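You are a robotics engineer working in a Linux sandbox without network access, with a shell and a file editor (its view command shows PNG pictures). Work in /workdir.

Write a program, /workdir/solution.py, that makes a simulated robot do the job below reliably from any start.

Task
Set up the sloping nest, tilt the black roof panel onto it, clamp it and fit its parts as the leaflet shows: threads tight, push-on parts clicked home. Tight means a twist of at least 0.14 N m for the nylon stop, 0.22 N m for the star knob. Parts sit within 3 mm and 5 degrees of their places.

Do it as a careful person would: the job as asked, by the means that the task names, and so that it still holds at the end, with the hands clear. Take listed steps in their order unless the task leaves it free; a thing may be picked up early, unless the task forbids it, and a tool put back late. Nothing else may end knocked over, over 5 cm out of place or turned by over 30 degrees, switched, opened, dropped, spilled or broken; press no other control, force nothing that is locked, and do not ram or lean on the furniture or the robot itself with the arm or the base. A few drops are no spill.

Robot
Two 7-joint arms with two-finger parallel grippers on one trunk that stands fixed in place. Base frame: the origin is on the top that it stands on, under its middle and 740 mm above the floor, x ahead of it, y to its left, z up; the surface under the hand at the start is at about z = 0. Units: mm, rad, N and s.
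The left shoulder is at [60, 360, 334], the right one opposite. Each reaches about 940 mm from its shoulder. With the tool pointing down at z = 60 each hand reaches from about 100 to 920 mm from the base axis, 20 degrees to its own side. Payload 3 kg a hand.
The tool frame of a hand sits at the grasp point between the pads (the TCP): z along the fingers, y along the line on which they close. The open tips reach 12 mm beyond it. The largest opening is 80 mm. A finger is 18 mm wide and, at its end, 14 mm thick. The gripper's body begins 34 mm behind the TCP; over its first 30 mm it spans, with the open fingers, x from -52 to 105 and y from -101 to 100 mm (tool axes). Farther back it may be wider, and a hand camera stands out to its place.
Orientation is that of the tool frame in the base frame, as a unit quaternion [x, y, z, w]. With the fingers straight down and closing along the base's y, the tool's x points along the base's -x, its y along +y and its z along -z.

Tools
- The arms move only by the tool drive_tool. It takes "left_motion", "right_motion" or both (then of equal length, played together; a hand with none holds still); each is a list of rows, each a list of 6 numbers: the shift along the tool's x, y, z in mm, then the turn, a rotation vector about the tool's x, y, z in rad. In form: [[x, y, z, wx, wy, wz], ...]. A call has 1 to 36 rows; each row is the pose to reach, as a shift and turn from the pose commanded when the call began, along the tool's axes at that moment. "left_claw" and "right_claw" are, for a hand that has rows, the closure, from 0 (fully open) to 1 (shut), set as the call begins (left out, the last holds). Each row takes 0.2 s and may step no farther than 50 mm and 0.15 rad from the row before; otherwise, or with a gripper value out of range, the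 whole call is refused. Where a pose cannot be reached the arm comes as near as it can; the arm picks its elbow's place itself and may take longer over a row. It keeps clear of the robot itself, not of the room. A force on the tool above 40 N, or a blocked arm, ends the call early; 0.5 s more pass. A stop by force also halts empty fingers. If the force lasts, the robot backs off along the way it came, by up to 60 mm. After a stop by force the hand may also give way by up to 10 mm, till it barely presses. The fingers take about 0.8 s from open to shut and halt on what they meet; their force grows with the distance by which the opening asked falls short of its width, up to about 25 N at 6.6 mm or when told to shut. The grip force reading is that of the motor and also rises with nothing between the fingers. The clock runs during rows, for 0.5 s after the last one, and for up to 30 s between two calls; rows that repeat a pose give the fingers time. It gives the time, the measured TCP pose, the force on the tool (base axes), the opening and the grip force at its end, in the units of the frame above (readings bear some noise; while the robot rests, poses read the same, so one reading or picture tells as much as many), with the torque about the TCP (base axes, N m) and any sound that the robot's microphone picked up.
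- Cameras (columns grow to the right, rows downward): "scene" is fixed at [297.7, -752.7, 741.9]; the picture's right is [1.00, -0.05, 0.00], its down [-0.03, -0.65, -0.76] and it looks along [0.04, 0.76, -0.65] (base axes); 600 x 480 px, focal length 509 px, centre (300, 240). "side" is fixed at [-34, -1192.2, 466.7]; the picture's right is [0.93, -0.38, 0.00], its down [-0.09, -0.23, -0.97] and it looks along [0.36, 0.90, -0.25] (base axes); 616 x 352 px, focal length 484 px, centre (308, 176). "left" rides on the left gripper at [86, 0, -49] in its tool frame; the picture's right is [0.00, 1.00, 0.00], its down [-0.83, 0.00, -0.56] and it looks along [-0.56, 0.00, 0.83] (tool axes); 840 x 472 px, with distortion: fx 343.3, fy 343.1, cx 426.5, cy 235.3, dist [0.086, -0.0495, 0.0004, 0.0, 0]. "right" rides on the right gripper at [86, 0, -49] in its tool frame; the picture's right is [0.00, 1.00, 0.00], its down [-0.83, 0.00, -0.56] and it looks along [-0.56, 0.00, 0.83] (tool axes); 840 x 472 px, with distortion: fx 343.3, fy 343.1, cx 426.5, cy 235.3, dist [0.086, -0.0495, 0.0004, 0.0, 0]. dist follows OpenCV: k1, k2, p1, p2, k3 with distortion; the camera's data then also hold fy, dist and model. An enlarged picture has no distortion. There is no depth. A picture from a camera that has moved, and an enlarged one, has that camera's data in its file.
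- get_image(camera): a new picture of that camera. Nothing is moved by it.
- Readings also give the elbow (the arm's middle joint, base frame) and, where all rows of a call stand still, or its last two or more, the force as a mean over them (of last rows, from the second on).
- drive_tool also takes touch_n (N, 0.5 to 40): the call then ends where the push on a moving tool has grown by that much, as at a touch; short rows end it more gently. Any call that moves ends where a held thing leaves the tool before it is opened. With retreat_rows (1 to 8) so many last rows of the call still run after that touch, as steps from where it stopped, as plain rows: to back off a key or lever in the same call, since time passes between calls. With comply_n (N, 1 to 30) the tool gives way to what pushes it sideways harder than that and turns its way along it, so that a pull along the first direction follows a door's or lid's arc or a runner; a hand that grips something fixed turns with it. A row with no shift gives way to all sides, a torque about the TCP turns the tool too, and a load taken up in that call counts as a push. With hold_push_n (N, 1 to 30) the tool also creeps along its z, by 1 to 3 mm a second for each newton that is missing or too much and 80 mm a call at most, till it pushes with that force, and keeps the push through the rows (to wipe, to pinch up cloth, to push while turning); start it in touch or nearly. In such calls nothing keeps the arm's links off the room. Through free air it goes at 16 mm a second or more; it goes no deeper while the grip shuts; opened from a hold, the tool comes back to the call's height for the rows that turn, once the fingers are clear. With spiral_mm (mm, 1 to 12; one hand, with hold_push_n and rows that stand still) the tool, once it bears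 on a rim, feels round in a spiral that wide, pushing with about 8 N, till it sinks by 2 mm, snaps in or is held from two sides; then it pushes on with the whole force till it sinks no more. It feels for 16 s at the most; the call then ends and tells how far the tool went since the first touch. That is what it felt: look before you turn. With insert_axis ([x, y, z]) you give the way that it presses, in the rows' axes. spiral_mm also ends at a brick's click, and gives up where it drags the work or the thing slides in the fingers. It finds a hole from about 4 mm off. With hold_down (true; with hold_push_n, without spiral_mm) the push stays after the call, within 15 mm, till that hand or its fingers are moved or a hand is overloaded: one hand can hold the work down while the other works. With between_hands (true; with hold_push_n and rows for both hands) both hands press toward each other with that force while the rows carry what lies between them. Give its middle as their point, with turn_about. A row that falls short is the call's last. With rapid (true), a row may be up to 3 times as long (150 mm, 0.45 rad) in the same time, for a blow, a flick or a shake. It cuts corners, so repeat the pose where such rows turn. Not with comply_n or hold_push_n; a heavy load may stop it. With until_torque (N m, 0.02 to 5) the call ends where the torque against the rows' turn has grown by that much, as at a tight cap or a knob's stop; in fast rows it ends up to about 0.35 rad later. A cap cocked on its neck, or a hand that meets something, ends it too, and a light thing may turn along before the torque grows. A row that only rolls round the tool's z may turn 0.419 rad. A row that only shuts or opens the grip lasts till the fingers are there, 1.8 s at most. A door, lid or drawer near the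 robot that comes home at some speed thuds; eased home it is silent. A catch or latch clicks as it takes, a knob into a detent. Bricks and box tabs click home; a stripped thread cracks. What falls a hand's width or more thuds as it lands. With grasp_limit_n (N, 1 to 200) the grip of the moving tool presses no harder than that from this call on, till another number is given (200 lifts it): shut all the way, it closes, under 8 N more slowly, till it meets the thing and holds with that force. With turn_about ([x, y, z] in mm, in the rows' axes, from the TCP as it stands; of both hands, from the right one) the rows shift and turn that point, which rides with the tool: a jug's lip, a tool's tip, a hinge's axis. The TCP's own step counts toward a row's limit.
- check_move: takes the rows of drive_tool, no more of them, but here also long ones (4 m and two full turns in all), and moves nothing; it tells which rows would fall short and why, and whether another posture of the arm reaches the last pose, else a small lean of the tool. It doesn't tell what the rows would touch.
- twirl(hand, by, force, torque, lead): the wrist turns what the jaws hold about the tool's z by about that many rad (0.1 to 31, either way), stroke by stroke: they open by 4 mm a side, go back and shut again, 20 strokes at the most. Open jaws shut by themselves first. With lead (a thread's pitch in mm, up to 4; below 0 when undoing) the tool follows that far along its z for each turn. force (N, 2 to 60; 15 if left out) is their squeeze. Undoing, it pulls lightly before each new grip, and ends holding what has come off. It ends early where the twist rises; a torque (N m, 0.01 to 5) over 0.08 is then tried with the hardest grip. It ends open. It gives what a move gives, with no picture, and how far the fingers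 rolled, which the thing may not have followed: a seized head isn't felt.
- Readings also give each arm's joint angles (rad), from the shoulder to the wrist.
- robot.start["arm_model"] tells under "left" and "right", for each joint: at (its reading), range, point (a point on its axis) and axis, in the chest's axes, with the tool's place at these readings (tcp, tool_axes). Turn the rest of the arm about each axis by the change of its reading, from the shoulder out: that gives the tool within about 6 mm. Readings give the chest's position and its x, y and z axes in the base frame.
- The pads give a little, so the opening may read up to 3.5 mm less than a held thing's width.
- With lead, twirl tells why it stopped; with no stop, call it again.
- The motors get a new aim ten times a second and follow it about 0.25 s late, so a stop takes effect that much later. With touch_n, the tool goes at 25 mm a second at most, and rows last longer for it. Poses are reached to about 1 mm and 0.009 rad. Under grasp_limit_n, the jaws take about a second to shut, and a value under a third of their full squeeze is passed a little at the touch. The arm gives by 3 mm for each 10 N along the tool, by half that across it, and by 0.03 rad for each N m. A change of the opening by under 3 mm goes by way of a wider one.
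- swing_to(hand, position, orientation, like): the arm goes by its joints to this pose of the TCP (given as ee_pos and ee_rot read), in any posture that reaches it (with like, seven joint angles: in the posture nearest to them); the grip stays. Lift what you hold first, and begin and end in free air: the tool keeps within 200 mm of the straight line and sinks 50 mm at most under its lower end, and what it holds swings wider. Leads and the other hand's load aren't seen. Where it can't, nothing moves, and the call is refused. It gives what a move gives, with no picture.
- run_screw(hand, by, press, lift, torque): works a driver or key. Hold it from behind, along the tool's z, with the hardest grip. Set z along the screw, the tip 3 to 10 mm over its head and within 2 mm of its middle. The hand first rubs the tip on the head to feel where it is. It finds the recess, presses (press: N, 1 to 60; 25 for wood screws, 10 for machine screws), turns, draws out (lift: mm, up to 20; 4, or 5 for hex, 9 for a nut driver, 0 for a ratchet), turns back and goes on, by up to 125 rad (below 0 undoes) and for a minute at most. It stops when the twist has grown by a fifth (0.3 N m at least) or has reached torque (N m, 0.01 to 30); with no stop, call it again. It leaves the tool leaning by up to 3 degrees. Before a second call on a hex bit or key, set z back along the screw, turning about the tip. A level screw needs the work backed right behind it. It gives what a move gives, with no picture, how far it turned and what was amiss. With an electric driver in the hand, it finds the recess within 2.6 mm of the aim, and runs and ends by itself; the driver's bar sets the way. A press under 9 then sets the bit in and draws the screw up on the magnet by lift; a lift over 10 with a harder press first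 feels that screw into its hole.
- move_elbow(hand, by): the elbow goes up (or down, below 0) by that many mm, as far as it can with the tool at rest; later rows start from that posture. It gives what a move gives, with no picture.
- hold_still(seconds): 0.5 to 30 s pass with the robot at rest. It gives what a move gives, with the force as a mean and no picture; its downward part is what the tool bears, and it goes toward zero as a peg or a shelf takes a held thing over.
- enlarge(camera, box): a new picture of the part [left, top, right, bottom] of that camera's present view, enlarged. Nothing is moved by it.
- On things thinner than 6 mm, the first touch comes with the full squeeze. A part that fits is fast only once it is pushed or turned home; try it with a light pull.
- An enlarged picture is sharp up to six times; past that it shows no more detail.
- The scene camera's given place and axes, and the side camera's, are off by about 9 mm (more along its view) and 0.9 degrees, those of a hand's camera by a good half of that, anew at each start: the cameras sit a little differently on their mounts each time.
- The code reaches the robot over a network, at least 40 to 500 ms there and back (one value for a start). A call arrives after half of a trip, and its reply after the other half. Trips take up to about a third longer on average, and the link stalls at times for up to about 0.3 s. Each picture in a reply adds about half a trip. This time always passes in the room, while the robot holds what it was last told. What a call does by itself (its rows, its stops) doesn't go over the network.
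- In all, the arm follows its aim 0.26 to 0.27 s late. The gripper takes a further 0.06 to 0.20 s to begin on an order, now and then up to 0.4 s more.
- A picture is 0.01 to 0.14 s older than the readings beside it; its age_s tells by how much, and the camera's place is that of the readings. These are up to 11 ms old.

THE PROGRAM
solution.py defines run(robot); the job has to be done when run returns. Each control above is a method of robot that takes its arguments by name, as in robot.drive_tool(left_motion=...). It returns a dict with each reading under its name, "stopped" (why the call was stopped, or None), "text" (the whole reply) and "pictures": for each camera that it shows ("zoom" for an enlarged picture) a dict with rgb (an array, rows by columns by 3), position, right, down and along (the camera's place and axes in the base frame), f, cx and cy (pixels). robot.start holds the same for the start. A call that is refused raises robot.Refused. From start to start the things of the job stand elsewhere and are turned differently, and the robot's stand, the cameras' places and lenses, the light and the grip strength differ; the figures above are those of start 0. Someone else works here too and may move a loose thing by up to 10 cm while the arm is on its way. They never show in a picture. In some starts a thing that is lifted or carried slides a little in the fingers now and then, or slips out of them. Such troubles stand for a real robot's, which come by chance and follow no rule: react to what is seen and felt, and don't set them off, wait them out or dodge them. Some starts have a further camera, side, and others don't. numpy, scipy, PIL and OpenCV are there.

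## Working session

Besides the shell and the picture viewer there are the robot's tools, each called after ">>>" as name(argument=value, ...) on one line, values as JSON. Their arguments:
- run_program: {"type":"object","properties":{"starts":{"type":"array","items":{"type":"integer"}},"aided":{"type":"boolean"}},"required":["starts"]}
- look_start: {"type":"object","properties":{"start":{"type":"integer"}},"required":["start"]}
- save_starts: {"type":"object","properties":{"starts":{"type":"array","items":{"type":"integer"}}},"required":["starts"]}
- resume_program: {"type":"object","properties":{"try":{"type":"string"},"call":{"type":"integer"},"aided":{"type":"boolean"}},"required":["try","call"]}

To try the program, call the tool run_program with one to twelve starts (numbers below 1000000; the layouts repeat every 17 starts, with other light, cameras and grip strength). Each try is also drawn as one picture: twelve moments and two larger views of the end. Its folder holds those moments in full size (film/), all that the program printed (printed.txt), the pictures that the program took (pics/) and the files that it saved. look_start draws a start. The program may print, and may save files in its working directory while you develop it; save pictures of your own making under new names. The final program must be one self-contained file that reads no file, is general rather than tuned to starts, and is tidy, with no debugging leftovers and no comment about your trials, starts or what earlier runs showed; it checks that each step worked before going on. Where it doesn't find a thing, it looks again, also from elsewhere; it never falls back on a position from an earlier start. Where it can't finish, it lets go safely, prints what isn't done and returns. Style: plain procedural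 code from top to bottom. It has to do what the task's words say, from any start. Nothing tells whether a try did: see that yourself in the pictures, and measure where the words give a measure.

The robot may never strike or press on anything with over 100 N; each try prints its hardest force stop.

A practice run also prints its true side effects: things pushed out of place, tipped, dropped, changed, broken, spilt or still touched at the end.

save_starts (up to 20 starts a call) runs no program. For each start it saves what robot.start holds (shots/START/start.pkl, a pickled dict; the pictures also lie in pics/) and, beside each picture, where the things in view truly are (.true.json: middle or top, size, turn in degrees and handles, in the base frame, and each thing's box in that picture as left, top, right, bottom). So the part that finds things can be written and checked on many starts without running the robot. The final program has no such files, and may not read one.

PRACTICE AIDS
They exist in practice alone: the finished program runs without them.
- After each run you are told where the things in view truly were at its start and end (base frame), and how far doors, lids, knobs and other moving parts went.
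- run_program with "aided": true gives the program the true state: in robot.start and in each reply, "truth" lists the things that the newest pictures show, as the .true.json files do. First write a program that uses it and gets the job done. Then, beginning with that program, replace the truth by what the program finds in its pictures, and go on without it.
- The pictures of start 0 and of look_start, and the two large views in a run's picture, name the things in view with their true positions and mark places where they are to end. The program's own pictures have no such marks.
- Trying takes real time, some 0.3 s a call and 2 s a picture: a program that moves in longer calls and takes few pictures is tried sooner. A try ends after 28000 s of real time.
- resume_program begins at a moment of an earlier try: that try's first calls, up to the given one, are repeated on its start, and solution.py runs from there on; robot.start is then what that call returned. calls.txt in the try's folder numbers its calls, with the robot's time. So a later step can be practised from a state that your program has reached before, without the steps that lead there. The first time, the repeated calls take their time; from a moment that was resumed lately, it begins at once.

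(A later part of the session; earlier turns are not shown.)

```bash
cd /workdir && ls -la . src dev runs && wc -l src/* && cat src/1_head.py src/2_shapes.py
```

```text
.:
total 76
drwxr-xr-x  9 agent agent  4096 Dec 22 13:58 .
drwxr-xr-x 22 root  root   4096 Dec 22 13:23 ..
drwxr-xr-x  2 agent agent  4096 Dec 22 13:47 dev
drwxr-xr-x  2 agent agent  4096 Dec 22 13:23 pics
drwxr-xr-x 13 agent agent  4096 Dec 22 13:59 runs
drwxr-xr-x 19 agent agent  4096 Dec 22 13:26 shots
-rw-r--r--  1 agent agent 36902 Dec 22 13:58 solution.py
drwxr-xr-x  2 agent agent  4096 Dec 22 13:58 src
drwxr-xr-x  3 agent agent  4096 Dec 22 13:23 start0
drwxr-xr-x  2 agent agent  4096 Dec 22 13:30 v

dev:
total 80
drwxr-xr-x 2 agent agent  4096 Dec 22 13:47 .
drwxr-xr-x 9 agent agent  4096 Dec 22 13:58 ..
-rw-r--r-- 1 agent agent  4281 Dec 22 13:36 dims.py
-rw-r--r-- 1 agent agent  3466 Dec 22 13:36 dims2.py
-rw-r--r-- 1 agent agent  3480 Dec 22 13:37 dims3.py
-rw-r--r-- 1 agent agent  1857 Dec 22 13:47 exp.py
-rw-r--r-- 1 agent agent  1051 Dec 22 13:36 he.py
-rw-r--r-- 1 agent agent  3194 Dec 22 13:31 kin.py
-rw-r--r-- 1 agent agent  2351 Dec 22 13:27 lib0.py
-rw-r--r-- 1 agent agent   919 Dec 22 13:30 mont.py
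-rw-r--r-- 1 agent agent   873 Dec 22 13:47 panfit.py
-rw-r--r-- 1 agent agent 14213 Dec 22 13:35 sfm.pkl
-rw-r--r-- 1 agent agent  3286 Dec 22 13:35 sfm.py
-rw-r--r-- 1 agent agent  3769 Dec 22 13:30 tri.py
-rw-r--r-- 1 agent agent  5873 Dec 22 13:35 vis.py

runs:
total 52
drwxr-xr-x 13 agent agent 4096 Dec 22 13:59 .
drwxr-xr-x  9 agent agent 4096 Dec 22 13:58 ..
drwxr-xr-x  4 agent agent 4096 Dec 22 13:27 002_start0
drwxr-xr-x  4 agent agent 4096 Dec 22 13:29 003_start0
drwxr-xr-x  4 agent agent 4096 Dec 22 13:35 004_start0
drwxr-xr-x  4 agent agent 4096 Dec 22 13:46 005_start0
drwxr-xr-x  4 agent agent 4096 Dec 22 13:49 006_start0
drwxr-xr-x  4 agent agent 4096 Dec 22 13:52 007_start0
drwxr-xr-x  4 agent agent 4096 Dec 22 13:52 007_start1
drwxr-xr-x  4 agent agent 4096 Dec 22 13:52 007_start21
drwxr-xr-x  4 agent agent 4096 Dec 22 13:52 007_start3
drwxr-xr-x  4 agent agent 4096 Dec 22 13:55 008_start0
drwxr-xr-x  4 agent agent 4096 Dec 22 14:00 009_start0

src:
total 60
drwxr-xr-x 2 agent agent  4096 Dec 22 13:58 .
drwxr-xr-x 9 agent agent  4096 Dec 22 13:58 ..
-rw-r--r-- 1 agent agent  1596 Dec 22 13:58 1_head.py
-rw-r--r-- 1 agent agent  8049 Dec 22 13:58 2_shapes.py
-rw-r--r-- 1 agent agent 11284 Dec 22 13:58 3_motion.py
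-rw-r--r-- 1 agent agent 12470 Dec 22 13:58 4_vision.py
-rw-r--r-- 1 agent agent   390 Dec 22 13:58 8_init.py
-rw-r--r-- 1 agent agent  2564 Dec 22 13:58 debug.py
-rw-r--r-- 1 agent agent   549 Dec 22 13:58 t_survey.py
   62 src/1_head.py
  141 src/2_shapes.py
  227 src/3_motion.py
  238 src/4_vision.py
    9 src/8_init.py
   44 src/debug.py
    9 src/t_survey.py
  730 total
"""Builds the sunroof module in the order of its leaflet.

Everything is located by fitting its known shape to the edges in the hand cameras' pictures.
Poses are 4 x 4 matrices in the base frame; lengths are in mm and angles in degrees unless noted.
"""
import cv2
import numpy as np
from numpy.linalg import inv, norm
from scipy.optimize import least_squares
from scipy.spatial.transform import Rotation

HANDS = ("left", "right")
job = {}  # the robot, its newest readings and what is known about the bench


# ---------------------------------------------------------------- poses

def unit(v):
    return v / np.maximum(norm(v, axis=-1, keepdims=True), 1e-9)


def frame(axes, origin):
    pose = np.eye(4)
    pose[:3, :3], pose[:3, 3] = axes, origin
    return pose


def shift(x, y, z):
    return frame(np.eye(3), (x, y, z))


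def turn(axis, degrees):
    return frame(Rotation.from_euler(axis, degrees, degrees=True).as_matrix(), 0)


def from_row(row):
    """The pose for a shift and a rotation vector (rad)."""
    return frame(Rotation.from_rotvec(row[3:]).as_matrix(), row[:3])


def to_row(pose):
    return np.r_[pose[:3, 3], Rotation.from_matrix(pose[:3, :3]).as_rotvec()]


def moved(pose, points):
    return np.asarray(points, float) @ pose[:3, :3].T + pose[:3, 3]


def apart(a, b):
    """Distance and angle between two poses."""
    row = to_row(inv(a) @ b)
    return norm(row[:3]), np.degrees(norm(row[3:]))


def lean(a, b):
    """Angle between the z axes of two poses."""
    return np.degrees(np.arccos(np.clip(a[:3, 2] @ b[:3, 2], -1, 1)))


DOWN = turn("y", 180)


# ---------------------------------------------------------------- shapes

def solid(rings, spacing=3.0, foot=True, weight=1.0):
    """A convex body through stacked anticlockwise rings: samples on its edges, and its faces."""
    rings = np.array(rings, float)
    onward = np.roll(rings, -1, 1)
    walls = unit(np.cross(onward[:-1] - rings[:-1], rings[1:] - rings[:-1]))
    lid = np.tile(unit(rings[-1].mean(0) - rings[0].mean(0)), (1, rings.shape[1], 1))
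    faces = np.concatenate([-lid, walls, lid])
    first = 0 if foot else 1
    tails = np.concatenate([rings[first:], rings[:-1]]).reshape(-1, 3)
    edges = np.concatenate([onward[first:], rings[1:]]).reshape(-1, 3) - tails
    face_a = np.concatenate([faces[first:-1], walls]).reshape(-1, 3)
    face_b = np.concatenate([faces[first + 1:], np.roll(walls, 1, 1)]).reshape(-1, 3)
    length = norm(edges, axis=1)
    count = np.ceil(length / spacing).astype(int)
    i = np.repeat(np.arange(len(tails)), count)
    share = np.concatenate([(np.arange(n) + 0.5) / n for n in count])[:, None]
    normals = np.concatenate([walls.reshape(-1, 3), -lid[0, :1], lid[0, :1]])
    anchors = np.concatenate([rings[:-1].reshape(-1, 3), rings[0, :1], rings[-1, :1]])
    return dict(point=tails[i] + share * edges[i], way=unit(edges)[i], face_a=face_a[i], face_b=face_b[i],
                weight=weight * (length / count / spacing)[i], corners=rings.reshape(-1, 3),
                normals=normals, offsets=(normals * anchors).sum(1))


def block(x0, x1, y0, y1, z0, z1, **options):
    (x0, x1), (y0, y1) = sorted((x0, x1)), sorted((y0, y1))
    return solid([[(x0, y0, z), (x1, y0, z), (x1, y1, z), (x0, y1, z)] for z in (z0, z1)], **options)


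def lathe(profile, x=0, y=0, sides=24, lobes=0.0, pose=np.eye(4), **options):
    """A turned body from (radius, height) pairs; lobes makes it a six-pointed star."""
    a = np.arange(sides) * 2 * np.pi / sides
    wave = lobes * np.cos(6 * a)
    return solid([moved(pose, np.c_[x + (r + wave) * np.cos(a), y + (r + wave) * np.sin(a), np.full(sides, z)])
                  for r, z in profile], **options)


def circle(radius, z, x=0, y=0):
    """The rim of a hole or inlay, in an upper face or, at z = 0, in the underside."""
    return lathe([(radius, z), (radius, z + 0.1)], x, y, foot=False, pose=np.eye(4) if z else DOWN)


def pin(x, y, radius, z0, z1):
    return lathe([(radius, z0), (radius, z1 - 1.2), (radius - 1, z1)], x, y, 12, foot=False, weight=0.4)


def shape(*solids):
    whole = {key: np.concatenate([s[key] for s in solids]) for key in ("point", "way", "face_a", "face_b", "weight")}
    whole["sharp"] = (whole["face_a"] * whole["face_b"]).sum(1) < 0.8
    whole["cloud"] = whole["point"][np.unique(np.round(whole["point"] / 4), axis=0, return_index=True)[1]]
    whole["middle"] = (whole["point"].min(0) + whole["point"].max(0)) / 2
    whole["solids"] = solids
    return whole


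def nest_shape():
    """x runs up the slope, y to the left and z off the plate, from midway between the pad pins."""
    solids = [block(-133.8, 124.6, -204, 204, -10, 0, spacing=8, foot=False),
              block(-128.2, -111.8, -42.7, 42.7, 0, 0.3, foot=False)]
    for s in (-1, 1):
        for x in (-60, 60):
            solids += [lathe([(11.8, 0), (11.8, 5.3)], x, s * 110, 6, foot=False), pin(x, s * 110, 4, 5.3, 16)]
        solids += [lathe([(12, 0), (12, 5.2)], -117.7, s * 70), pin(-117.7, s * 70, 4, 5.2, 15.5),
                   block(-13.7, 13.7, s * 162, s * 202.6, 0, 35.1),
                   pin(0, s * 176, 4, 35.1, 60.1), pin(0, s * 194, 2.5, 35.1, 43.7)]
    return shape(*solids)


def panel_shape():
    """Axes as the panel lies on the nest, from the middle of its underside."""
    solids = [block(-105, 105, -160, 160, 0, 4, spacing=8, weight=0),
              block(-89.4, -74.7, -30.4, 30.4, 4, 4.4, foot=False), block(-52, -14, -30, 30, 4, 6, foot=False),
              block(22, 72, -56, 58, 4, 6, foot=False), pin(47, 36, 5, 6, 16.6), pin(47, 16, 2.5, 6, 13.4)]
    for s in (-1, 1):
        solids += [block(-105, 105, s * 152.3, s * 160, 0, 6, spacing=8),
                   block(s * 97.3, s * 105, -152.3, 152.3, 0, 6, spacing=8),
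                   block(-90, 90, s * 98.2, s * 100.2, 4, 21, spacing=6, foot=False, weight=0.5),
                   block(-90, 90, s * 119.8, s * 121.8, 4, 21, spacing=6, foot=False, weight=0.5),
                   block(-19, 72, s * 91, s * 95, 4, 9, weight=0),
                   lathe([(9, 4), (9, 6)], -72, s * 66, foot=False),
                   pin(-72, s * 66, 4, 6, 16), pin(-74, s * 110, 3, 6, 16), pin(-33, s * 17, 3, 6, 15)]
    return shape(*solids)


NEST = nest_shape()
NEST_RISE = shift(0, 0, 112.4) @ turn("y", -30)  # from the nest's footprint to its plate
PANEL = panel_shape()
BEARER_HEIGHT = 35

# The leaflet on its stand, and the nest's foot, both from the nest's footprint.
LEAFLET = solid([[(x, y, z) for x, z in ((165, 0), (165, 112), (345, 395), (600, 395), (600, 0))]
                 for y in (-235, 235)], spacing=12)
NEST_FOOT = shape(block(-108, 122, -190, 190, 0, 12, spacing=6), block(90, 100, -165, 165, 0, 150, spacing=6))

# Tool frame: the gripper's body, wrist, counterweight, camera and camera boom as x, y and z ranges.
HAND_BODY = [(-20, 20, -102, 102, -108, -34), (-44, 44, -90, 90, -150, -100), (-52, -20, -18, 18, -92, -54),
             (66, 105, -17, 17, -94, -56), (20, 70, -8, 8, -104, -74)]

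ROUND = range(0, 360, 15)
ON_ITS_SIDE = shift(0, 0, 16) @ turn("x", 90)

# A part's origin is where its underside meets its place. width and grip: where the fingers hold it;
# alike: turns about z that leave it the same; entry: how far above its place it first meets anything.
KINDS = {
    "rest pad": dict(
        shape=shape(lathe([(14, 0), (14, 20), (12.2, 22)]), circle(4.6, 0)),
        width=28, grip=(0, 0, 16), alike=ROUND, entry=11, fastening="snap"),
    "nylon stop": dict(
        shape=shape(lathe([(12, 0), (12, 48.8), (9.2, 52)]), circle(4.6, 0)),
        width=24, grip=(0, 0, 38), alike=ROUND, entry=11, fastening="thread", torque=0.2),
    "clamp bar": dict(
        shape=shape(block(-11, 11, -20, 26, 0, 14), block(-11, 11, -28, -20, 0, 14), circle(4.8, 14),
                    circle(3.3, 14, y=18), circle(5.4, 0), circle(3.9, 0, y=18)),
        width=22, grip=(0, 0, 15), alike=(0,), entry=26, fastening=None),
    "star knob": dict(
        shape=shape(lathe([(9.2, 0), (9.2, 17)]), circle(6, 29.2), circle(4.6, 0),
                    lathe([(15.9, 17), (15.9, 27.6), (14.4, 29.1)], sides=48, lobes=1.5)),
        width=31.5, grip=(0, 0, 25), alike=range(0, 360, 60), entry=12, fastening="thread", torque=0.3),
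    "rail buffer": dict(
        shape=shape(lathe([(8, 0), (8, 32), (6, 34)]), circle(3.6, 0)),
        width=16, grip=(0, 0, 30), alike=ROUND, entry=16, fastening="snap"),
    "rail slider": dict(
        shape=shape(block(-8, 8, -22, 22, 0, 14.2), block(-6, 6, -11.6, 11.6, 14.2, 36, foot=False)),
        width=12, grip=(0, 0, 31), alike=(0, 180), entry=16, fastening=None),
    "drain spout": dict(
        shape=shape(lathe([(9.5, 0), (9.5, 16)]), lathe([(6.2, 16), (6.2, 21)]), lathe([(7.5, 21), (6.1, 27)]),
                    lathe([(7.5, 27), (5.9, 34)]), circle(4.2, 34), circle(4.6, 0)),
        width=19, grip=(0, 0, 15.5), alike=ROUND, entry=11, fastening="snap"),
    "motor": dict(
        shape=shape(block(-22, 22, -28, 20, 0, 27.8), lathe([(15.3, 27.8), (15.3, 32.2)]),
                    lathe([(16, 28), (16, 82), (14, 84)], pose=ON_ITS_SIDE, foot=False),
                    lathe([(6, 84), (6, 88)], pose=ON_ITS_SIDE, foot=False), circle(5.6, 0), circle(3.4, 0, y=-20)),
        width=44, grip=(0, -16, 17), alike=(0,), entry=12, fastening="snap"),
    "control box": dict(
        shape=shape(block(-17, 17, -28, 28, 0, 22), circle(3.6, 0, y=-17), circle(3.6, 0, y=17),
                    *[block(-13, 13, y - 1, y + 1, 22, 22.6, foot=False, weight=0.3) for y in range(-21, 22, 6)]),
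        width=34, grip=(0, 0, 16), alike=(0, 180), entry=10, fastening="snap"),
}
```

```bash
cd /workdir && cat src/3_motion.py
```

```text
# ---------------------------------------------------------------- the arms

def command(name, **arguments):
    """Runs one of the robot's controls and keeps its readings and what was heard."""
    reply = getattr(job["robot"], name)(**arguments)
    job["readings"] = reply
    job["heard"] += [line for line in reply["text"].splitlines() if line.startswith("heard")]
    return reply


def tool(hand):
    readings = job["readings"]
    return frame(Rotation.from_quat(readings[hand + "_ee_rot"]).as_matrix(), readings[hand + "_ee_pos"])


def joints(hand):
    return np.array(job["readings"][hand + "_joint angles"])


def opening(hand):
    return job["readings"][hand + "_width"]


def other(hand):
    return HANDS[hand == "left"]


def read_arm(start, hand):
    model, chest = start["arm_model"][hand], np.array(start["chest position"])
    axes = Rotation.from_matrix(np.transpose(model["tool_axes"])).as_matrix()
    return dict(at=np.array(model["at"]), low=np.array(model["range"])[:, 0], high=np.array(model["range"])[:, 1],
                point=chest + model["point"], axis=unit(np.array(model["axis"])),
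                tool=frame(axes, chest + model["tcp"]))


def forward(hand, postures):
    """Tool poses, and a point and the axis of every joint, for rows of joint angles."""
    arm = job["arm"][hand]
    postures = np.atleast_2d(postures)
    chain = np.tile(np.eye(4), (len(postures), 1, 1))
    link, points, axes = chain.copy(), [], []
    for point, axis, angles in zip(arm["point"], arm["axis"], (postures - arm["at"]).T):
        points.append(chain[:, :3, :3] @ point + chain[:, :3, 3])
        axes.append(chain[:, :3, :3] @ axis)
        link[:, :3, :3] = Rotation.from_rotvec(np.outer(angles, axis)).as_matrix()
        link[:, :3, 3] = point - link[:, :3, :3] @ point
        chain = chain @ link
    return chain @ arm["tool"], np.stack(points, 1), np.stack(axes, 1)


def solve(hand, goals, seeds):
    """Joint angles for tool poses, and how far (rad) each posture is from a limit; -1 if out of reach."""
    low, high = job["arm"][hand]["low"], job["arm"][hand]["high"]
    goals, postures = np.array(goals), np.array(seeds, float)
    for pull in [0.15] * 35 + [0] * 10:
        poses, points, axes = forward(hand, postures)
        twist = Rotation.from_matrix(goals[:, :3, :3] @ poses[:, :3, :3].transpose(0, 2, 1)).as_rotvec()
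        error = np.c_[(goals - poses)[:, :3, 3] / 300, twist]
        effect = np.concatenate([np.cross(axes, poses[:, None, :3, 3] - points) / 300, axes], 2)
        jacobian = effect.transpose(0, 2, 1)
        off_middle = (2 * postures - low - high) / (high - low)
        wish = -pull * (off_middle ** 5 + off_middle * (0, 0, 2, 0, 0, 0, 0))[..., None]
        change = effect @ inv(jacobian @ effect + 0.002 * np.eye(6)) @ (error[..., None] - jacobian @ wish) + wish
        change = change[..., 0] / np.maximum(1, np.abs(change).max(1) / 0.4)
        postures = np.clip(postures + change, low, high)
    slack = np.minimum(postures - low, high - postures)
    slack[:, 3] = np.minimum(slack[:, 3], postures[:, 3] - 0.55)  # the elbow is straight before its limit
    return postures, np.where(norm(error, axis=1) < 0.004, slack.min(1), -1)


def best_postures(hand, goals):
    """The most relaxed elbow-up posture for each tool pose, and its slack."""
    arm, goals = job["arm"][hand], np.array(goals)
    towards = goals[:, :3, 3] - arm["point"][0]
    seeds = np.tile([0, 0, 0, 2.1, 0, 1.2, 0], (3, len(goals), 1))
    seeds[:, :, 0] = np.arctan2(towards[:, 1], towards[:, 0]) * arm["axis"][0, 2]
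    seeds[:, :, 6] = np.linspace(arm["low"][6] + 0.9, arm["high"][6] - 0.9, 3)[:, None]
    postures, slack = solve(hand, np.tile(goals, (3, 1, 1)), seeds.reshape(-1, 7))
    slack[(np.abs(postures[:, 2]) > 1.0) | (np.abs(postures[:, 4]) > 1.9)] = -1
    best = slack.reshape(3, -1).argmax(0) * len(goals) + np.arange(len(goals))
    return postures[best], slack[best]


def arm_balls(hand, postures):
    """Balls that cover an arm from its base to its wrist: centres and radii."""
    poses, points, axes = forward(hand, postures)
    shoulder, elbow, wrist = points[:, 1], points[:, 3], points[:, 5]
    balls = [(shoulder - (0, 0, drop), 72) for drop in (310, 250, 190, 130)]
    balls += [(shoulder + s * axes[:, 1], 66) for s in (-62, 62)]
    balls += [(shoulder + t * (points[:, 2] - shoulder), 60) for t in (0.3, 0.55, 0.8)]
    balls += [(elbow + s * axes[:, 3], 60) for s in (-50, 50)]
    balls += [(elbow + t * (wrist - elbow), 65) for t in (0.25, 0.5, 0.75, 1)]
    balls += [(poses[:, :3, 3] - back * poses[:, :3, 2], 46) for back in (150, 200, 245)]
    return np.stack([centre for centre, _ in balls], 1), np.array([radius for _, radius in balls])


def finger_boxes(width):
    half = width / 2
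    return [(-x, x, *sorted((s * (half + y0), s * (half + y1))), z0, z1)
            for x, y0, y1, z0, z1 in ((9, 0, 14, -6, 12), (10, 8, 20, -15, -6), (11, 9, 26, -34, -15)) for s in (-1, 1)]


def obstacles(ignored):
    """What a hand has to keep off: a cloud of points, and the large bodies with their poses."""
    footprint = job["nest"] @ inv(NEST_RISE)
    slabs = [(block(-2000, 2000, -2000, 2000, -500, 0, spacing=4000), np.eye(4)), (LEAFLET, footprint),
             (NEST["solids"][0], job["nest"])]
    clouds = [moved(job["nest"], NEST["cloud"]), moved(footprint, NEST_FOOT["cloud"]),
              moved(footprint, LEAFLET["point"])]
    if job["panel"] is not None:
        slabs.append((PANEL["solids"][0], job["panel"]))
        clouds.append(moved(job["panel"], PANEL["cloud"]))
    clouds += [moved(part["pose"], KINDS[part["kind"]]["shape"]["cloud"])
               for part in job["loose"] + job["fitted"] if part is not ignored]
    return np.concatenate(clouds), slabs


def clearance(hand, postures, width, ignored=None, load=None):
    """For each posture, the least gap from the hand, its load and the arm to anything else."""
    poses = forward(hand, postures)[0]
    boxes = np.array(finger_boxes(width) + HAND_BODY + ([] if load is None else [load]), float)
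    low, high = boxes[:, None, 0::2], boxes[:, None, 1::2]
    picks = np.array([(x, y, z) for x in (0, 1) for y in (0, 1) for z in (0, 1)], bool)
    corners = np.where(picks, high, low).reshape(-1, 3)
    allowance = np.where(np.arange(len(corners)) < 16, 4.0, 1.0)  # fingertips work close to a surface
    cloud, slabs = obstacles(ignored)
    centres, radii = arm_balls(hand, postures)
    post = [(0, 0, z) for z in range(30, 800, 70)]
    fixed = np.concatenate([arm_balls(other(hand), joints(other(hand)))[0][0], post])
    robot_radii = np.r_[radii[:9], radii, np.full(len(post), 58)]
    gaps = []
    for pose, own in zip(poses, centres):
        near = cloud[norm(cloud - moved(pose, (0, 0, -40)), axis=1) < 170]
        points = moved(inv(pose), np.concatenate([own[:9], fixed, near]))
        distance = norm(np.maximum(np.maximum(low - points, points - high), 0), axis=2).min(0)
        distance[:len(robot_radii)] -= robot_radii
        gap = min(distance.min(), (norm(own[9:, None] - fixed, axis=2) - radii[9:, None] - robot_radii[9:]).min())
        for slab, slab_pose in slabs:
            local = moved(inv(slab_pose), np.concatenate([moved(pose, corners), own[9:]]))
            above = (local @ slab["normals"].T - slab["offsets"]).max(1)
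            gap = min(gap, (above[:len(corners)] * allowance).min(), (above[len(corners):] - radii[9:]).min())
        gaps.append(gap)
    return np.array(gaps)


def follow(hand, path, **options):
    """Drives the tool through poses, one to a row."""
    back = inv(tool(hand))
    return command("drive_tool", **{hand + "_motion": [to_row(back @ pose).tolist() for pose in path]}, **options)


def drive(hand, goal, pace=30, **options):
    """Drives the tool straight to a pose, by at most pace mm a row."""
    start = tool(hand)
    row = to_row(inv(start) @ goal)
    count = int(np.clip(np.ceil(max(norm(row[:3]), 330 * norm(row[3:])) / pace), 1, 36))
    return follow(hand, [start @ from_row(row * (i + 1) / count) for i in range(count)], **options)


def reach(hand, goal, within=0.7, pace=20, **options):
    """Drives to a pose and trims off what error is left; tells whether the tool got there."""
    for _ in range(5):
        if drive(hand, goal, pace, **options)["stopped"]:
            break
        distance, angle = apart(tool(hand), goal)
        if distance < within and angle < max(0.6, within / 2):
            break
    return apart(tool(hand), goal)[0] < within + 1.5


def stay(hand, rows=1, **options):
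    return command("drive_tool", **{hand + "_motion": [[0.0] * 6] * rows}, **options)


def set_fingers(hand, width):
    return stay(hand, **{hand + "_claw": float(np.clip(1 - width / 80, 0, 1))})


def swing(hand, posture):
    """Moves an arm evenly in all joints to a posture; tells whether it got there."""
    goal = forward(hand, posture)[0][0]
    try:
        command("swing_to", hand=hand, position=goal[:3, 3].tolist(), like=posture.tolist(),
                orientation=Rotation.from_matrix(goal[:3, :3]).as_quat().tolist())
    except job["robot"].Refused:
        count = int(np.abs(posture - joints(hand)).sum() / 0.055) + 2
        path = forward(hand, np.linspace(joints(hand), posture, count))[0]
        for first in range(1, count, 36):
            if apart(tool(hand), path[first - 1])[0] > 8 or follow(hand, path[first:first + 36])["stopped"]:
                break
    distance, angle = apart(tool(hand), goal)
    return distance < 10 and angle < 3


def raised(hand, posture):
    """A posture with the tool higher up and at a comfortable distance from the shoulder."""
    pose, shoulder = forward(hand, posture)[0][0], job["arm"][hand]["point"][0]
    out = (pose[:3, 3] - shoulder) * (1, 1, 0)
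    goal = shift(*unit(out)[:2] * (np.clip(norm(out), 350, 680) - norm(out)), max(0, 330 - pose[2, 3])) @ pose
    return solve(hand, [goal], [posture])[0][0]


def travel(hand, posture, load=None):
    """Takes an arm to a posture by the shortest route that keeps well clear of everything."""
    start = joints(hand)
    up, over = raised(hand, start), raised(hand, posture)
    folded = np.array([(up[0] + over[0]) / 2, -0.3, 0, 2.1, 0, 1.3, (up[6] + over[6]) / 2])
    routes = [[posture], [up, posture], [over, posture], [up, over, posture], [up, folded, over, posture]]
    wanted = min(35, 0.8 * clearance(hand, [start, posture], opening(hand), load=load).min())
    gaps = []
    for route in routes:
        passed = np.concatenate([np.linspace(a, b, int(np.abs(a - b).max() / 0.06) + 3)
                                 for a, b in zip([start] + route, route)])
        gaps.append(clearance(hand, passed, opening(hand), load=load).min())
        if gaps[-1] >= wanted:
            break
    return max(gaps) >= min(wanted, 8) and all(swing(hand, stop) for stop in routes[int(np.argmax(gaps))])


def park(hand):
    """Turns an arm out to its own side, where it is in nobody's way."""
    arm = job["arm"][hand]
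    posture = np.array([0.9 * np.sign(arm["point"][0, 1]) * arm["axis"][0, 2], -0.35, 0, 2.2, 0, 1.3, -0.8])
    if np.abs(joints(hand) - posture).max() > 0.3 and not travel(hand, posture):
        raise RuntimeError(f"the {hand} arm could not be moved aside")
```

```bash
cd /workdir && cat src/4_vision.py src/8_init.py src/t_survey.py src/debug.py
```

```text
# ---------------------------------------------------------------- fitting shapes to pictures

WIDE = (60, 0, 780, 405)
CLOSE = (186, 202, 666, 472)


def camera_pose(picture):
    axes = np.c_[picture["right"], picture["down"], picture["along"]]
    return frame(Rotation.from_matrix(axes).as_matrix(), picture["position"])


def photograph(hand, box=WIDE):
    """An undistorted picture from a hand's camera, with the camera's corrected pose as "eye"."""
    picture = dict(job["robot"].enlarge(camera=hand, box=list(box))["pictures"]["zoom"])
    picture.update(hand=hand, tool=tool(hand), width=opening(hand), given=camera_pose(picture),
                   eye=camera_pose(picture) @ job["mount_error"][hand])
    return develop(picture)


def develop(picture):
    picture["tone"] = 100 * np.log(cv2.GaussianBlur(picture["rgb"].astype(np.float32), (0, 0), 0.8) + 60)
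    picture["fingers"] = [block(*box, spacing=50) for box in finger_boxes(picture["width"])]
    picture["floor"] = max(1.2, 4 * np.median(norm(picture["tone"][:, 2:] - picture["tone"][:, :-2], axis=2) / 2))
    return picture


def project(picture, points):
    seen = moved(inv(picture["eye"]), points)
    return picture["f"] * seen[..., :2] / np.maximum(seen[..., 2:], 1) + (picture["cx"] - 0.5, picture["cy"] - 0.5)


def in_frame(picture, pixels, margin=3):
    height, width = picture["rgb"].shape[:2]
    return ((pixels > margin) & (pixels < (width - 1 - margin, height - 1 - margin))).all(-1)


def behind(points, eye, solids, pose, grow):
    """Which points the solids at a pose, grown by some mm, hide from an eye."""
    points, eye = moved(inv(pose), points), moved(inv(pose), eye)
    hidden = np.zeros(len(points), bool)
    for body in solids:
        here = points @ body["normals"].T - body["offsets"] - grow
        there = body["normals"] @ eye - body["offsets"] - grow
        crossing = here / np.where(here == there, 1e-9, here - there)
        enters = np.where(here >= there, crossing, 0).max(1, initial=0)
        hidden |= enters < np.where(here < there, crossing, 1).min(1, initial=1)
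    return hidden


def visible_edges(picture, form, pose, screens=()):
    """Edge samples of a shape that a picture should show: indices, pixels and normals in the picture."""
    eye = picture["eye"][:3, 3]
    sight = moved(inv(pose), eye) - form["point"]
    front_a, front_b = (sight * form["face_a"]).sum(1) > 0, (sight * form["face_b"]).sum(1) > 0
    points = moved(pose, form["point"])
    i = np.flatnonzero(((front_a != front_b) | (form["sharp"] & front_a)) & (form["weight"] > 0)
                       & in_frame(picture, project(picture, points)))
    for screen in [(form["solids"], pose, -0.05), (picture["fingers"], picture["tool"], 1.0), *screens]:
        i = i[~behind(points[i], eye, *screen)]
    pixels = project(picture, points[i])
    along = unit(project(picture, moved(pose, form["point"][i] + 0.1 * form["way"][i])) - pixels)
    return i, pixels, along[:, ::-1] * (1, -1)


def edge_offsets(picture, pixels, normals, span):
    """Where the picture has edges across each sample, in pixels along its normal; 1000 fills the gaps."""
    steps = np.arange(-span - 2, span + 3)
    profile = 0
    for aside in (-1.5, 0, 1.5):
        grid = (pixels + aside * normals[:, ::-1] * (1, -1))[:, None] + steps[:, None] * normals[:, None]
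        profile += cv2.remap(picture["tone"], grid.astype(np.float32), None, cv2.INTER_CUBIC,
                             borderMode=cv2.BORDER_REPLICATE) / 3
    slope = norm(profile[:, 2:] - profile[:, :-2], axis=2) / 2
    before, at, after = slope[:, :-2], slope[:, 1:-1], slope[:, 2:]
    peak = (at >= before) & (at > after) & (at > picture["floor"]) & (at > 0.25 * at.max(1, keepdims=True))
    return np.where(peak, steps[2:-2] + 0.5 * (before - after) / np.minimum(before - 2 * at + after, -1e-6), 1000)


def refine(form, pose, pictures, freedom, axes=None, spans=(6, 4, 3), screens=()):
    """Pulls a shape's edges onto those in the pictures; gives its pose and the share of edges found.

    freedom: how far it may plausibly shift (mm) and turn (degrees) along the axes of the pose "axes".
    """
    scale = np.r_[freedom[:3], np.radians(freedom[3:])]
    axes = (pose if axes is None else axes)[:3, :3]
    total, support = np.zeros(6), 0.0
    for span in spans:
        views = []
        for picture in pictures:
            i, pixels, normals = visible_edges(picture, form, pose, screens)
            if len(i) > 12:
                coarse = max(1.0, picture["f"] / norm(moved(pose, form["middle"]) - picture["eye"][:3, 3]) / 2.5)
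                offsets = edge_offsets(picture, pixels, normals, int(span * coarse))
                views.append((picture, i, pixels, normals, offsets, coarse))
        if not views:
            return pose, 0.0
        for _ in range(4):
            pivot = frame(axes, moved(pose, form["middle"]))
            misses, slopes, weights = [], [], []
            for picture, i, pixels, normals, offsets, coarse in views:
                points = moved(pose, form["point"][i])
                now = project(picture, points)
                miss = ((now - pixels) * normals).sum(1)[:, None] - offsets
                push = np.stack([((project(picture, points + 0.01 * axis) - now) * normals).sum(1) / 0.01
                                 for axis in axes.T], 1)
                misses.append(miss[np.arange(len(i)), np.abs(miss).argmin(1)] / coarse)
                slopes.append(np.c_[push, np.cross(moved(inv(pivot), points), push)] * scale / coarse)
                weights.append(form["weight"][i])
            miss, slope, weight = np.concatenate(misses), np.concatenate(slopes), np.concatenate(weights)
            support = weight[np.abs(miss) < 1].sum() / weight.sum()
            weighted = slope.T * weight / (1 + (miss / (0.28 * span)) ** 2) ** 2
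            change = -np.linalg.solve(weighted @ slope + np.eye(6), weighted @ miss + total)
            total += change
            pose = pivot @ from_row(change * scale) @ inv(pivot) @ pose
    return pose, support


def edge_maps(picture):
    """For eight directions, each pixel's distance to the nearest edge that runs that way."""
    if "edge_maps" not in picture:
        tone = picture["tone"]
        gx, gy = cv2.Sobel(tone, cv2.CV_32F, 1, 0) / 8, cv2.Sobel(tone, cv2.CV_32F, 0, 1) / 8
        edges = cv2.Canny((gx * 50).astype(np.int16), (gy * 50).astype(np.int16), 35 * picture["floor"],
                          70 * picture["floor"], L2gradient=True) > 0
        direction = np.arctan2(2 * (gx * gy).sum(2), (gx * gx - gy * gy).sum(2)) * 4 / np.pi
        picture["edge_maps"] = np.array([
            cv2.distanceTransform(np.uint8(~edges | (np.abs((direction - k + 4) % 8 - 4) > 0.9)), cv2.DIST_L2, 3)
            for k in range(8)])
    return picture["edge_maps"]


def likely_poses(form, poses, shifts, picture, blur, count, screens=()):
    """Tries poses under all shifts and gives the best few, with edges matched to within about blur mm."""
    maps, ranked = edge_maps(picture), []
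    for pose in poses:
        i, _, normals = visible_edges(picture, form, pose, screens)
        if len(i) < 12:
            continue
        some = slice(None, None, 1 + len(i) // 200)
        i, bins = i[some], np.round(np.arctan2(normals[some, 1], normals[some, 0]) * 8 / np.pi).astype(int) % 8
        pixels = project(picture, moved(pose, form["point"][i]) + shifts[:, None])
        inside = in_frame(picture, pixels)
        u, v = np.moveaxis(np.round(pixels * inside[..., None]).astype(int), -1, 0)
        spread = blur * picture["f"] / norm(moved(pose, form["middle"]) - picture["eye"][:3, 3])
        scores = (inside / (1 + (np.minimum(maps[bins, v, u], 99) / spread) ** 2)) @ form["weight"][i]
        ranked.append((scores.max() / form["weight"][i].sum(), shift(*shifts[scores.argmax()]) @ pose))
    return [pose for _, pose in sorted(ranked, key=lambda entry: -entry[0])[:count]]


def grid(axis_a, reach_a, axis_b, reach_b, pitch):
    """Shifts that cover a rectangle."""
    a, b = np.meshgrid(np.arange(-reach_a, reach_a + 0.1, pitch), np.arange(-reach_b, reach_b + 0.1, pitch))
    return np.outer(a, axis_a) + np.outer(b, axis_b)


def best_fit(form, guesses, pictures, freedom, **options):
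    fits = [refine(form, guess, pictures, freedom, **options) for guess in guesses]
    return max(fits, key=lambda fit: fit[1], default=(None, 0.0))


# ---------------------------------------------------------------- finding the nest

def look(hand, eye, target, headings=(0, 40, -40, 90, -90)):
    """Takes a wide picture of a point from a place, with the first heading that the arm can manage."""
    goals = []
    along = unit(np.subtract(target, eye))
    for heading in headings:
        right = turn("z", heading)[:3, 1]
        right = unit(right - along * (right @ along))
        goals.append(frame(np.c_[right, np.cross(along, right), along], eye) @ inv(job["mount"][hand]))
    postures, slack = best_postures(hand, goals)
    for posture in postures[slack > 0.08]:
        if job["nest"] is None:
            arrived = swing(hand, posture)
        else:
            park(other(hand))
            arrived = clearance(hand, [posture], 80)[0] > 25 and travel(hand, posture)
        if arrived:
            set_fingers(hand, 80)
            return photograph(hand)
    return None


def find_nest():
    """Draws both hands back and up, then searches the bench for the nest from above."""
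    for hand in HANDS:
        side = np.sign(job["arm"][hand]["point"][0, 1])
        drive(hand, shift(400, tool(hand)[1, 3], 420) @ DOWN, 40)
        drive(hand, shift(400, side * 560, 420) @ DOWN, 40)
    for hand, y in (("right", 100), ("left", 200), ("right", -120), ("left", 20)):
        waiting = joints(hand)
        picture = look(hand, (300, y, 540), (420, y, 100))
        if picture is not None:
            poses = [shift(420, y, 0) @ turn("z", heading) @ NEST_RISE for heading in range(-30, 31, 3)]
            guesses = likely_poses(NEST, poses, grid((1, 0, 0), 160, (0, 1, 0), 240, 8), picture, 5, 3)
            pose, support = best_fit(NEST, guesses, [picture], (20, 20, 8, 1, 1, 5), axes=np.eye(4), spans=(10, 6, 4, 3))
            if support > 0.55:
                job["nest"] = pose
                return
        swing(hand, waiting)
    raise RuntimeError("the nest was not found")


def calibrate():
    """Views the nest from many sides, to locate it exactly and learn how each camera sits on its hand."""
    middle, sightings = job["nest"][:3, 3], []
    views = [((-110, 0, 280), (0,)), ((-60, -150, 270), (75, 45, 20)), ((10, 0, 310), (0, 30, -30)),
             ((-60, 150, 270), (-75, -45, -20)), ((-200, 0, 220), (0, 30, -30)), ((-70, 0, 300), (140, -140, 100, -100))]
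    for hand in reversed(HANDS):
        for offset, headings in views:
            picture = look(hand, middle + offset, middle + (10, 0, 0), headings)
            if picture is not None:
                guesses = likely_poses(NEST, [job["nest"]], grid((1, 0, 0), 24, (0, 1, 0), 24, 3), picture, 3, 1)
                pose, support = best_fit(NEST, guesses, [picture], (20, 20, 20, 3, 3, 3), spans=(14, 8, 5, 3, 2))
                if support > 0.55:
                    sightings.append((picture, inv(picture["eye"]) @ pose))
        mounts = [to_row(inv(picture["tool"]) @ picture["given"]) for picture, _ in sightings if picture["hand"] == hand]
        if len(mounts) < 3:
            raise RuntimeError(f"the {hand} camera did not show the nest well enough")
        job["mount"][hand] = from_row(np.mean(mounts, 0))

    def unpack(x):
        return {"left": from_row(x[:6]), "right": from_row(x[6:12])}, from_row(x[12:]) @ NEST_RISE

    def disagreement(x):
        errors, nest = unpack(x)
        rows = [to_row(inv(nest) @ picture["given"] @ errors[picture["hand"]] @ seen) for picture, seen in sightings]
        stands_on_bench = x[14:17] * (1, 400, 400)
        return np.r_[(np.array(rows) * (1, 1, 1, 200, 200, 200)).ravel(), stands_on_bench]

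    start = np.r_[np.zeros(12), to_row(job["nest"] @ inv(NEST_RISE))]
    job["mount_error"], job["nest"] = unpack(least_squares(disagreement, start, x_scale="jac", loss="soft_l1",
                                                           f_scale=0.4).x)
    for picture, _ in sightings:
        picture["eye"] = picture["given"] @ job["mount_error"][picture["hand"]]
    return [picture for picture, _ in sightings]


def begin(robot):
    start = robot.start
    job.clear()
    job.update(robot=robot, readings=start, heard=[], nest=None, panel=None, loose=[], fitted=[],
               arm={hand: read_arm(start, hand) for hand in HANDS},
               mount_error={hand: np.eye(4) for hand in HANDS})
    job["mount"] = {hand: inv(tool(hand)) @ camera_pose(start["pictures"][hand]) for hand in HANDS}


TRACE=['best_fit']
def run(robot):
    begin(robot); find_nest(); calibrate()
    x,y=job['nest'][:2,3]
    look('left',(x-35,y+355,380),(x-35,y+355,0),(-90,0))
    for eye,tgt in [((x-200,y+100,400),(x-190,y+110,0)),((x-190,y-150,400),(x-170,y-170,0)),((x-60,y-330,420),(x-110,y-370,0)),((x+80,y-350,400),(x+110,y-370,0))]:
        if look('right',eye,tgt) is None: print('noview',eye)
    set_fingers('right',0)
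    print(_show(job['nest']),_show(job['mount_error']['left']),_show(job['mount_error']['right']),job['readings']['right_grip_force'])

# ---- development logging
import pickle, sys, time
np.set_printoptions(precision=2, suppress=True, linewidth=200)
_log = open('log.txt', 'w'); _n = [0, 0]
def log(*a): print(*a, file=_log, flush=True)
def _stack():
    f = sys._getframe(2); names = []
    while f and f.f_code.co_name != 'run':
        if not f.f_code.co_name.startswith(('<', '_')): names.append(f.f_code.co_name)
        f = f.f_back
    return '/'.join(names[:4][::-1])
_command, _photograph = command, photograph
def command(name, **a):
    hand = a.get('hand') or ('left' if 'left_motion' in a else 'right')
    _n[1] += 1
    try: r = _command(name, **a)
    except Exception as e:
        log(_n[1], _stack(), name, 'REFUSED', e, np.array(a.get('position', 0)), np.array(a.get('like', 0))); raise
    ex = [l[:110] for l in r['text'].split('\n') if not l.startswith(('time_s', 'left_', 'right_', 'chest', 'left j', 'right j', 'stops so'))]
    T = tool(hand)
    log(_n[1], r['time_s'], _stack(), hand[0], {k: (round(v, 2) if isinstance(v, float) else v) for k, v in a.items() if not isinstance(v, (list, str))} or '', T[:3, 3], 'F', (T[:3, :3].T @ r[hand + '_contact_force']).round(1), 'M', T[:3, :3].T @ r[hand + '_wrist_torque'], 'w', r[hand + '_width'], r[hand + '_grip_force'], ex or '')
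    return r
def photograph(hand, *a):
    p = _photograph(hand, *a); _n[0] += 1; _n[1] += 1
    d = {k: v for k, v in p.items() if k not in ('tone', 'fingers', 'rgb')}
    d['png'] = cv2.imencode('.png', p['rgb'])[1]; d['stack'] = _stack(); d['call'] = _n[1]
    d['job'] = {k: v for k, v in job.items() if k not in ('robot', 'readings')}
    d['job']['readings'] = {k: v for k, v in job['readings'].items() if k != 'pictures'}
    pickle.dump(d, open('p%03d.pkl' % _n[0], 'wb')); log(_n[1], 'PIC', _n[0], _stack())
    return p
def _show(v):
    if isinstance(v, np.ndarray) and v.shape == (4, 4):
        return '<%s %s>' % (v[:3, 3].round(1), Rotation.from_matrix(v[:3, :3]).as_euler('xyz', degrees=True).round(1))
    if isinstance(v, dict): return '{%s %s}' % (v.get('kind', ''), _show(v['pose'])) if 'pose' in v else '{..}'
    if isinstance(v, (list, tuple)): return '(' + ', '.join(_show(x) for x in v[:6]) + ')'
    return str(round(v, 2) if isinstance(v, float) else v)
def _trace(name):
    f = globals()[name]
    def _g(*a, **k):
        t = time.process_time(); r = f(*a, **k); log('  =', name, _show(r), '%.1fs' % (time.process_time() - t)); return r
    globals()[name] = _g
import warnings; warnings.filterwarnings('ignore', message='Gimbal')
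for _name in TRACE: _trace(_name)
```

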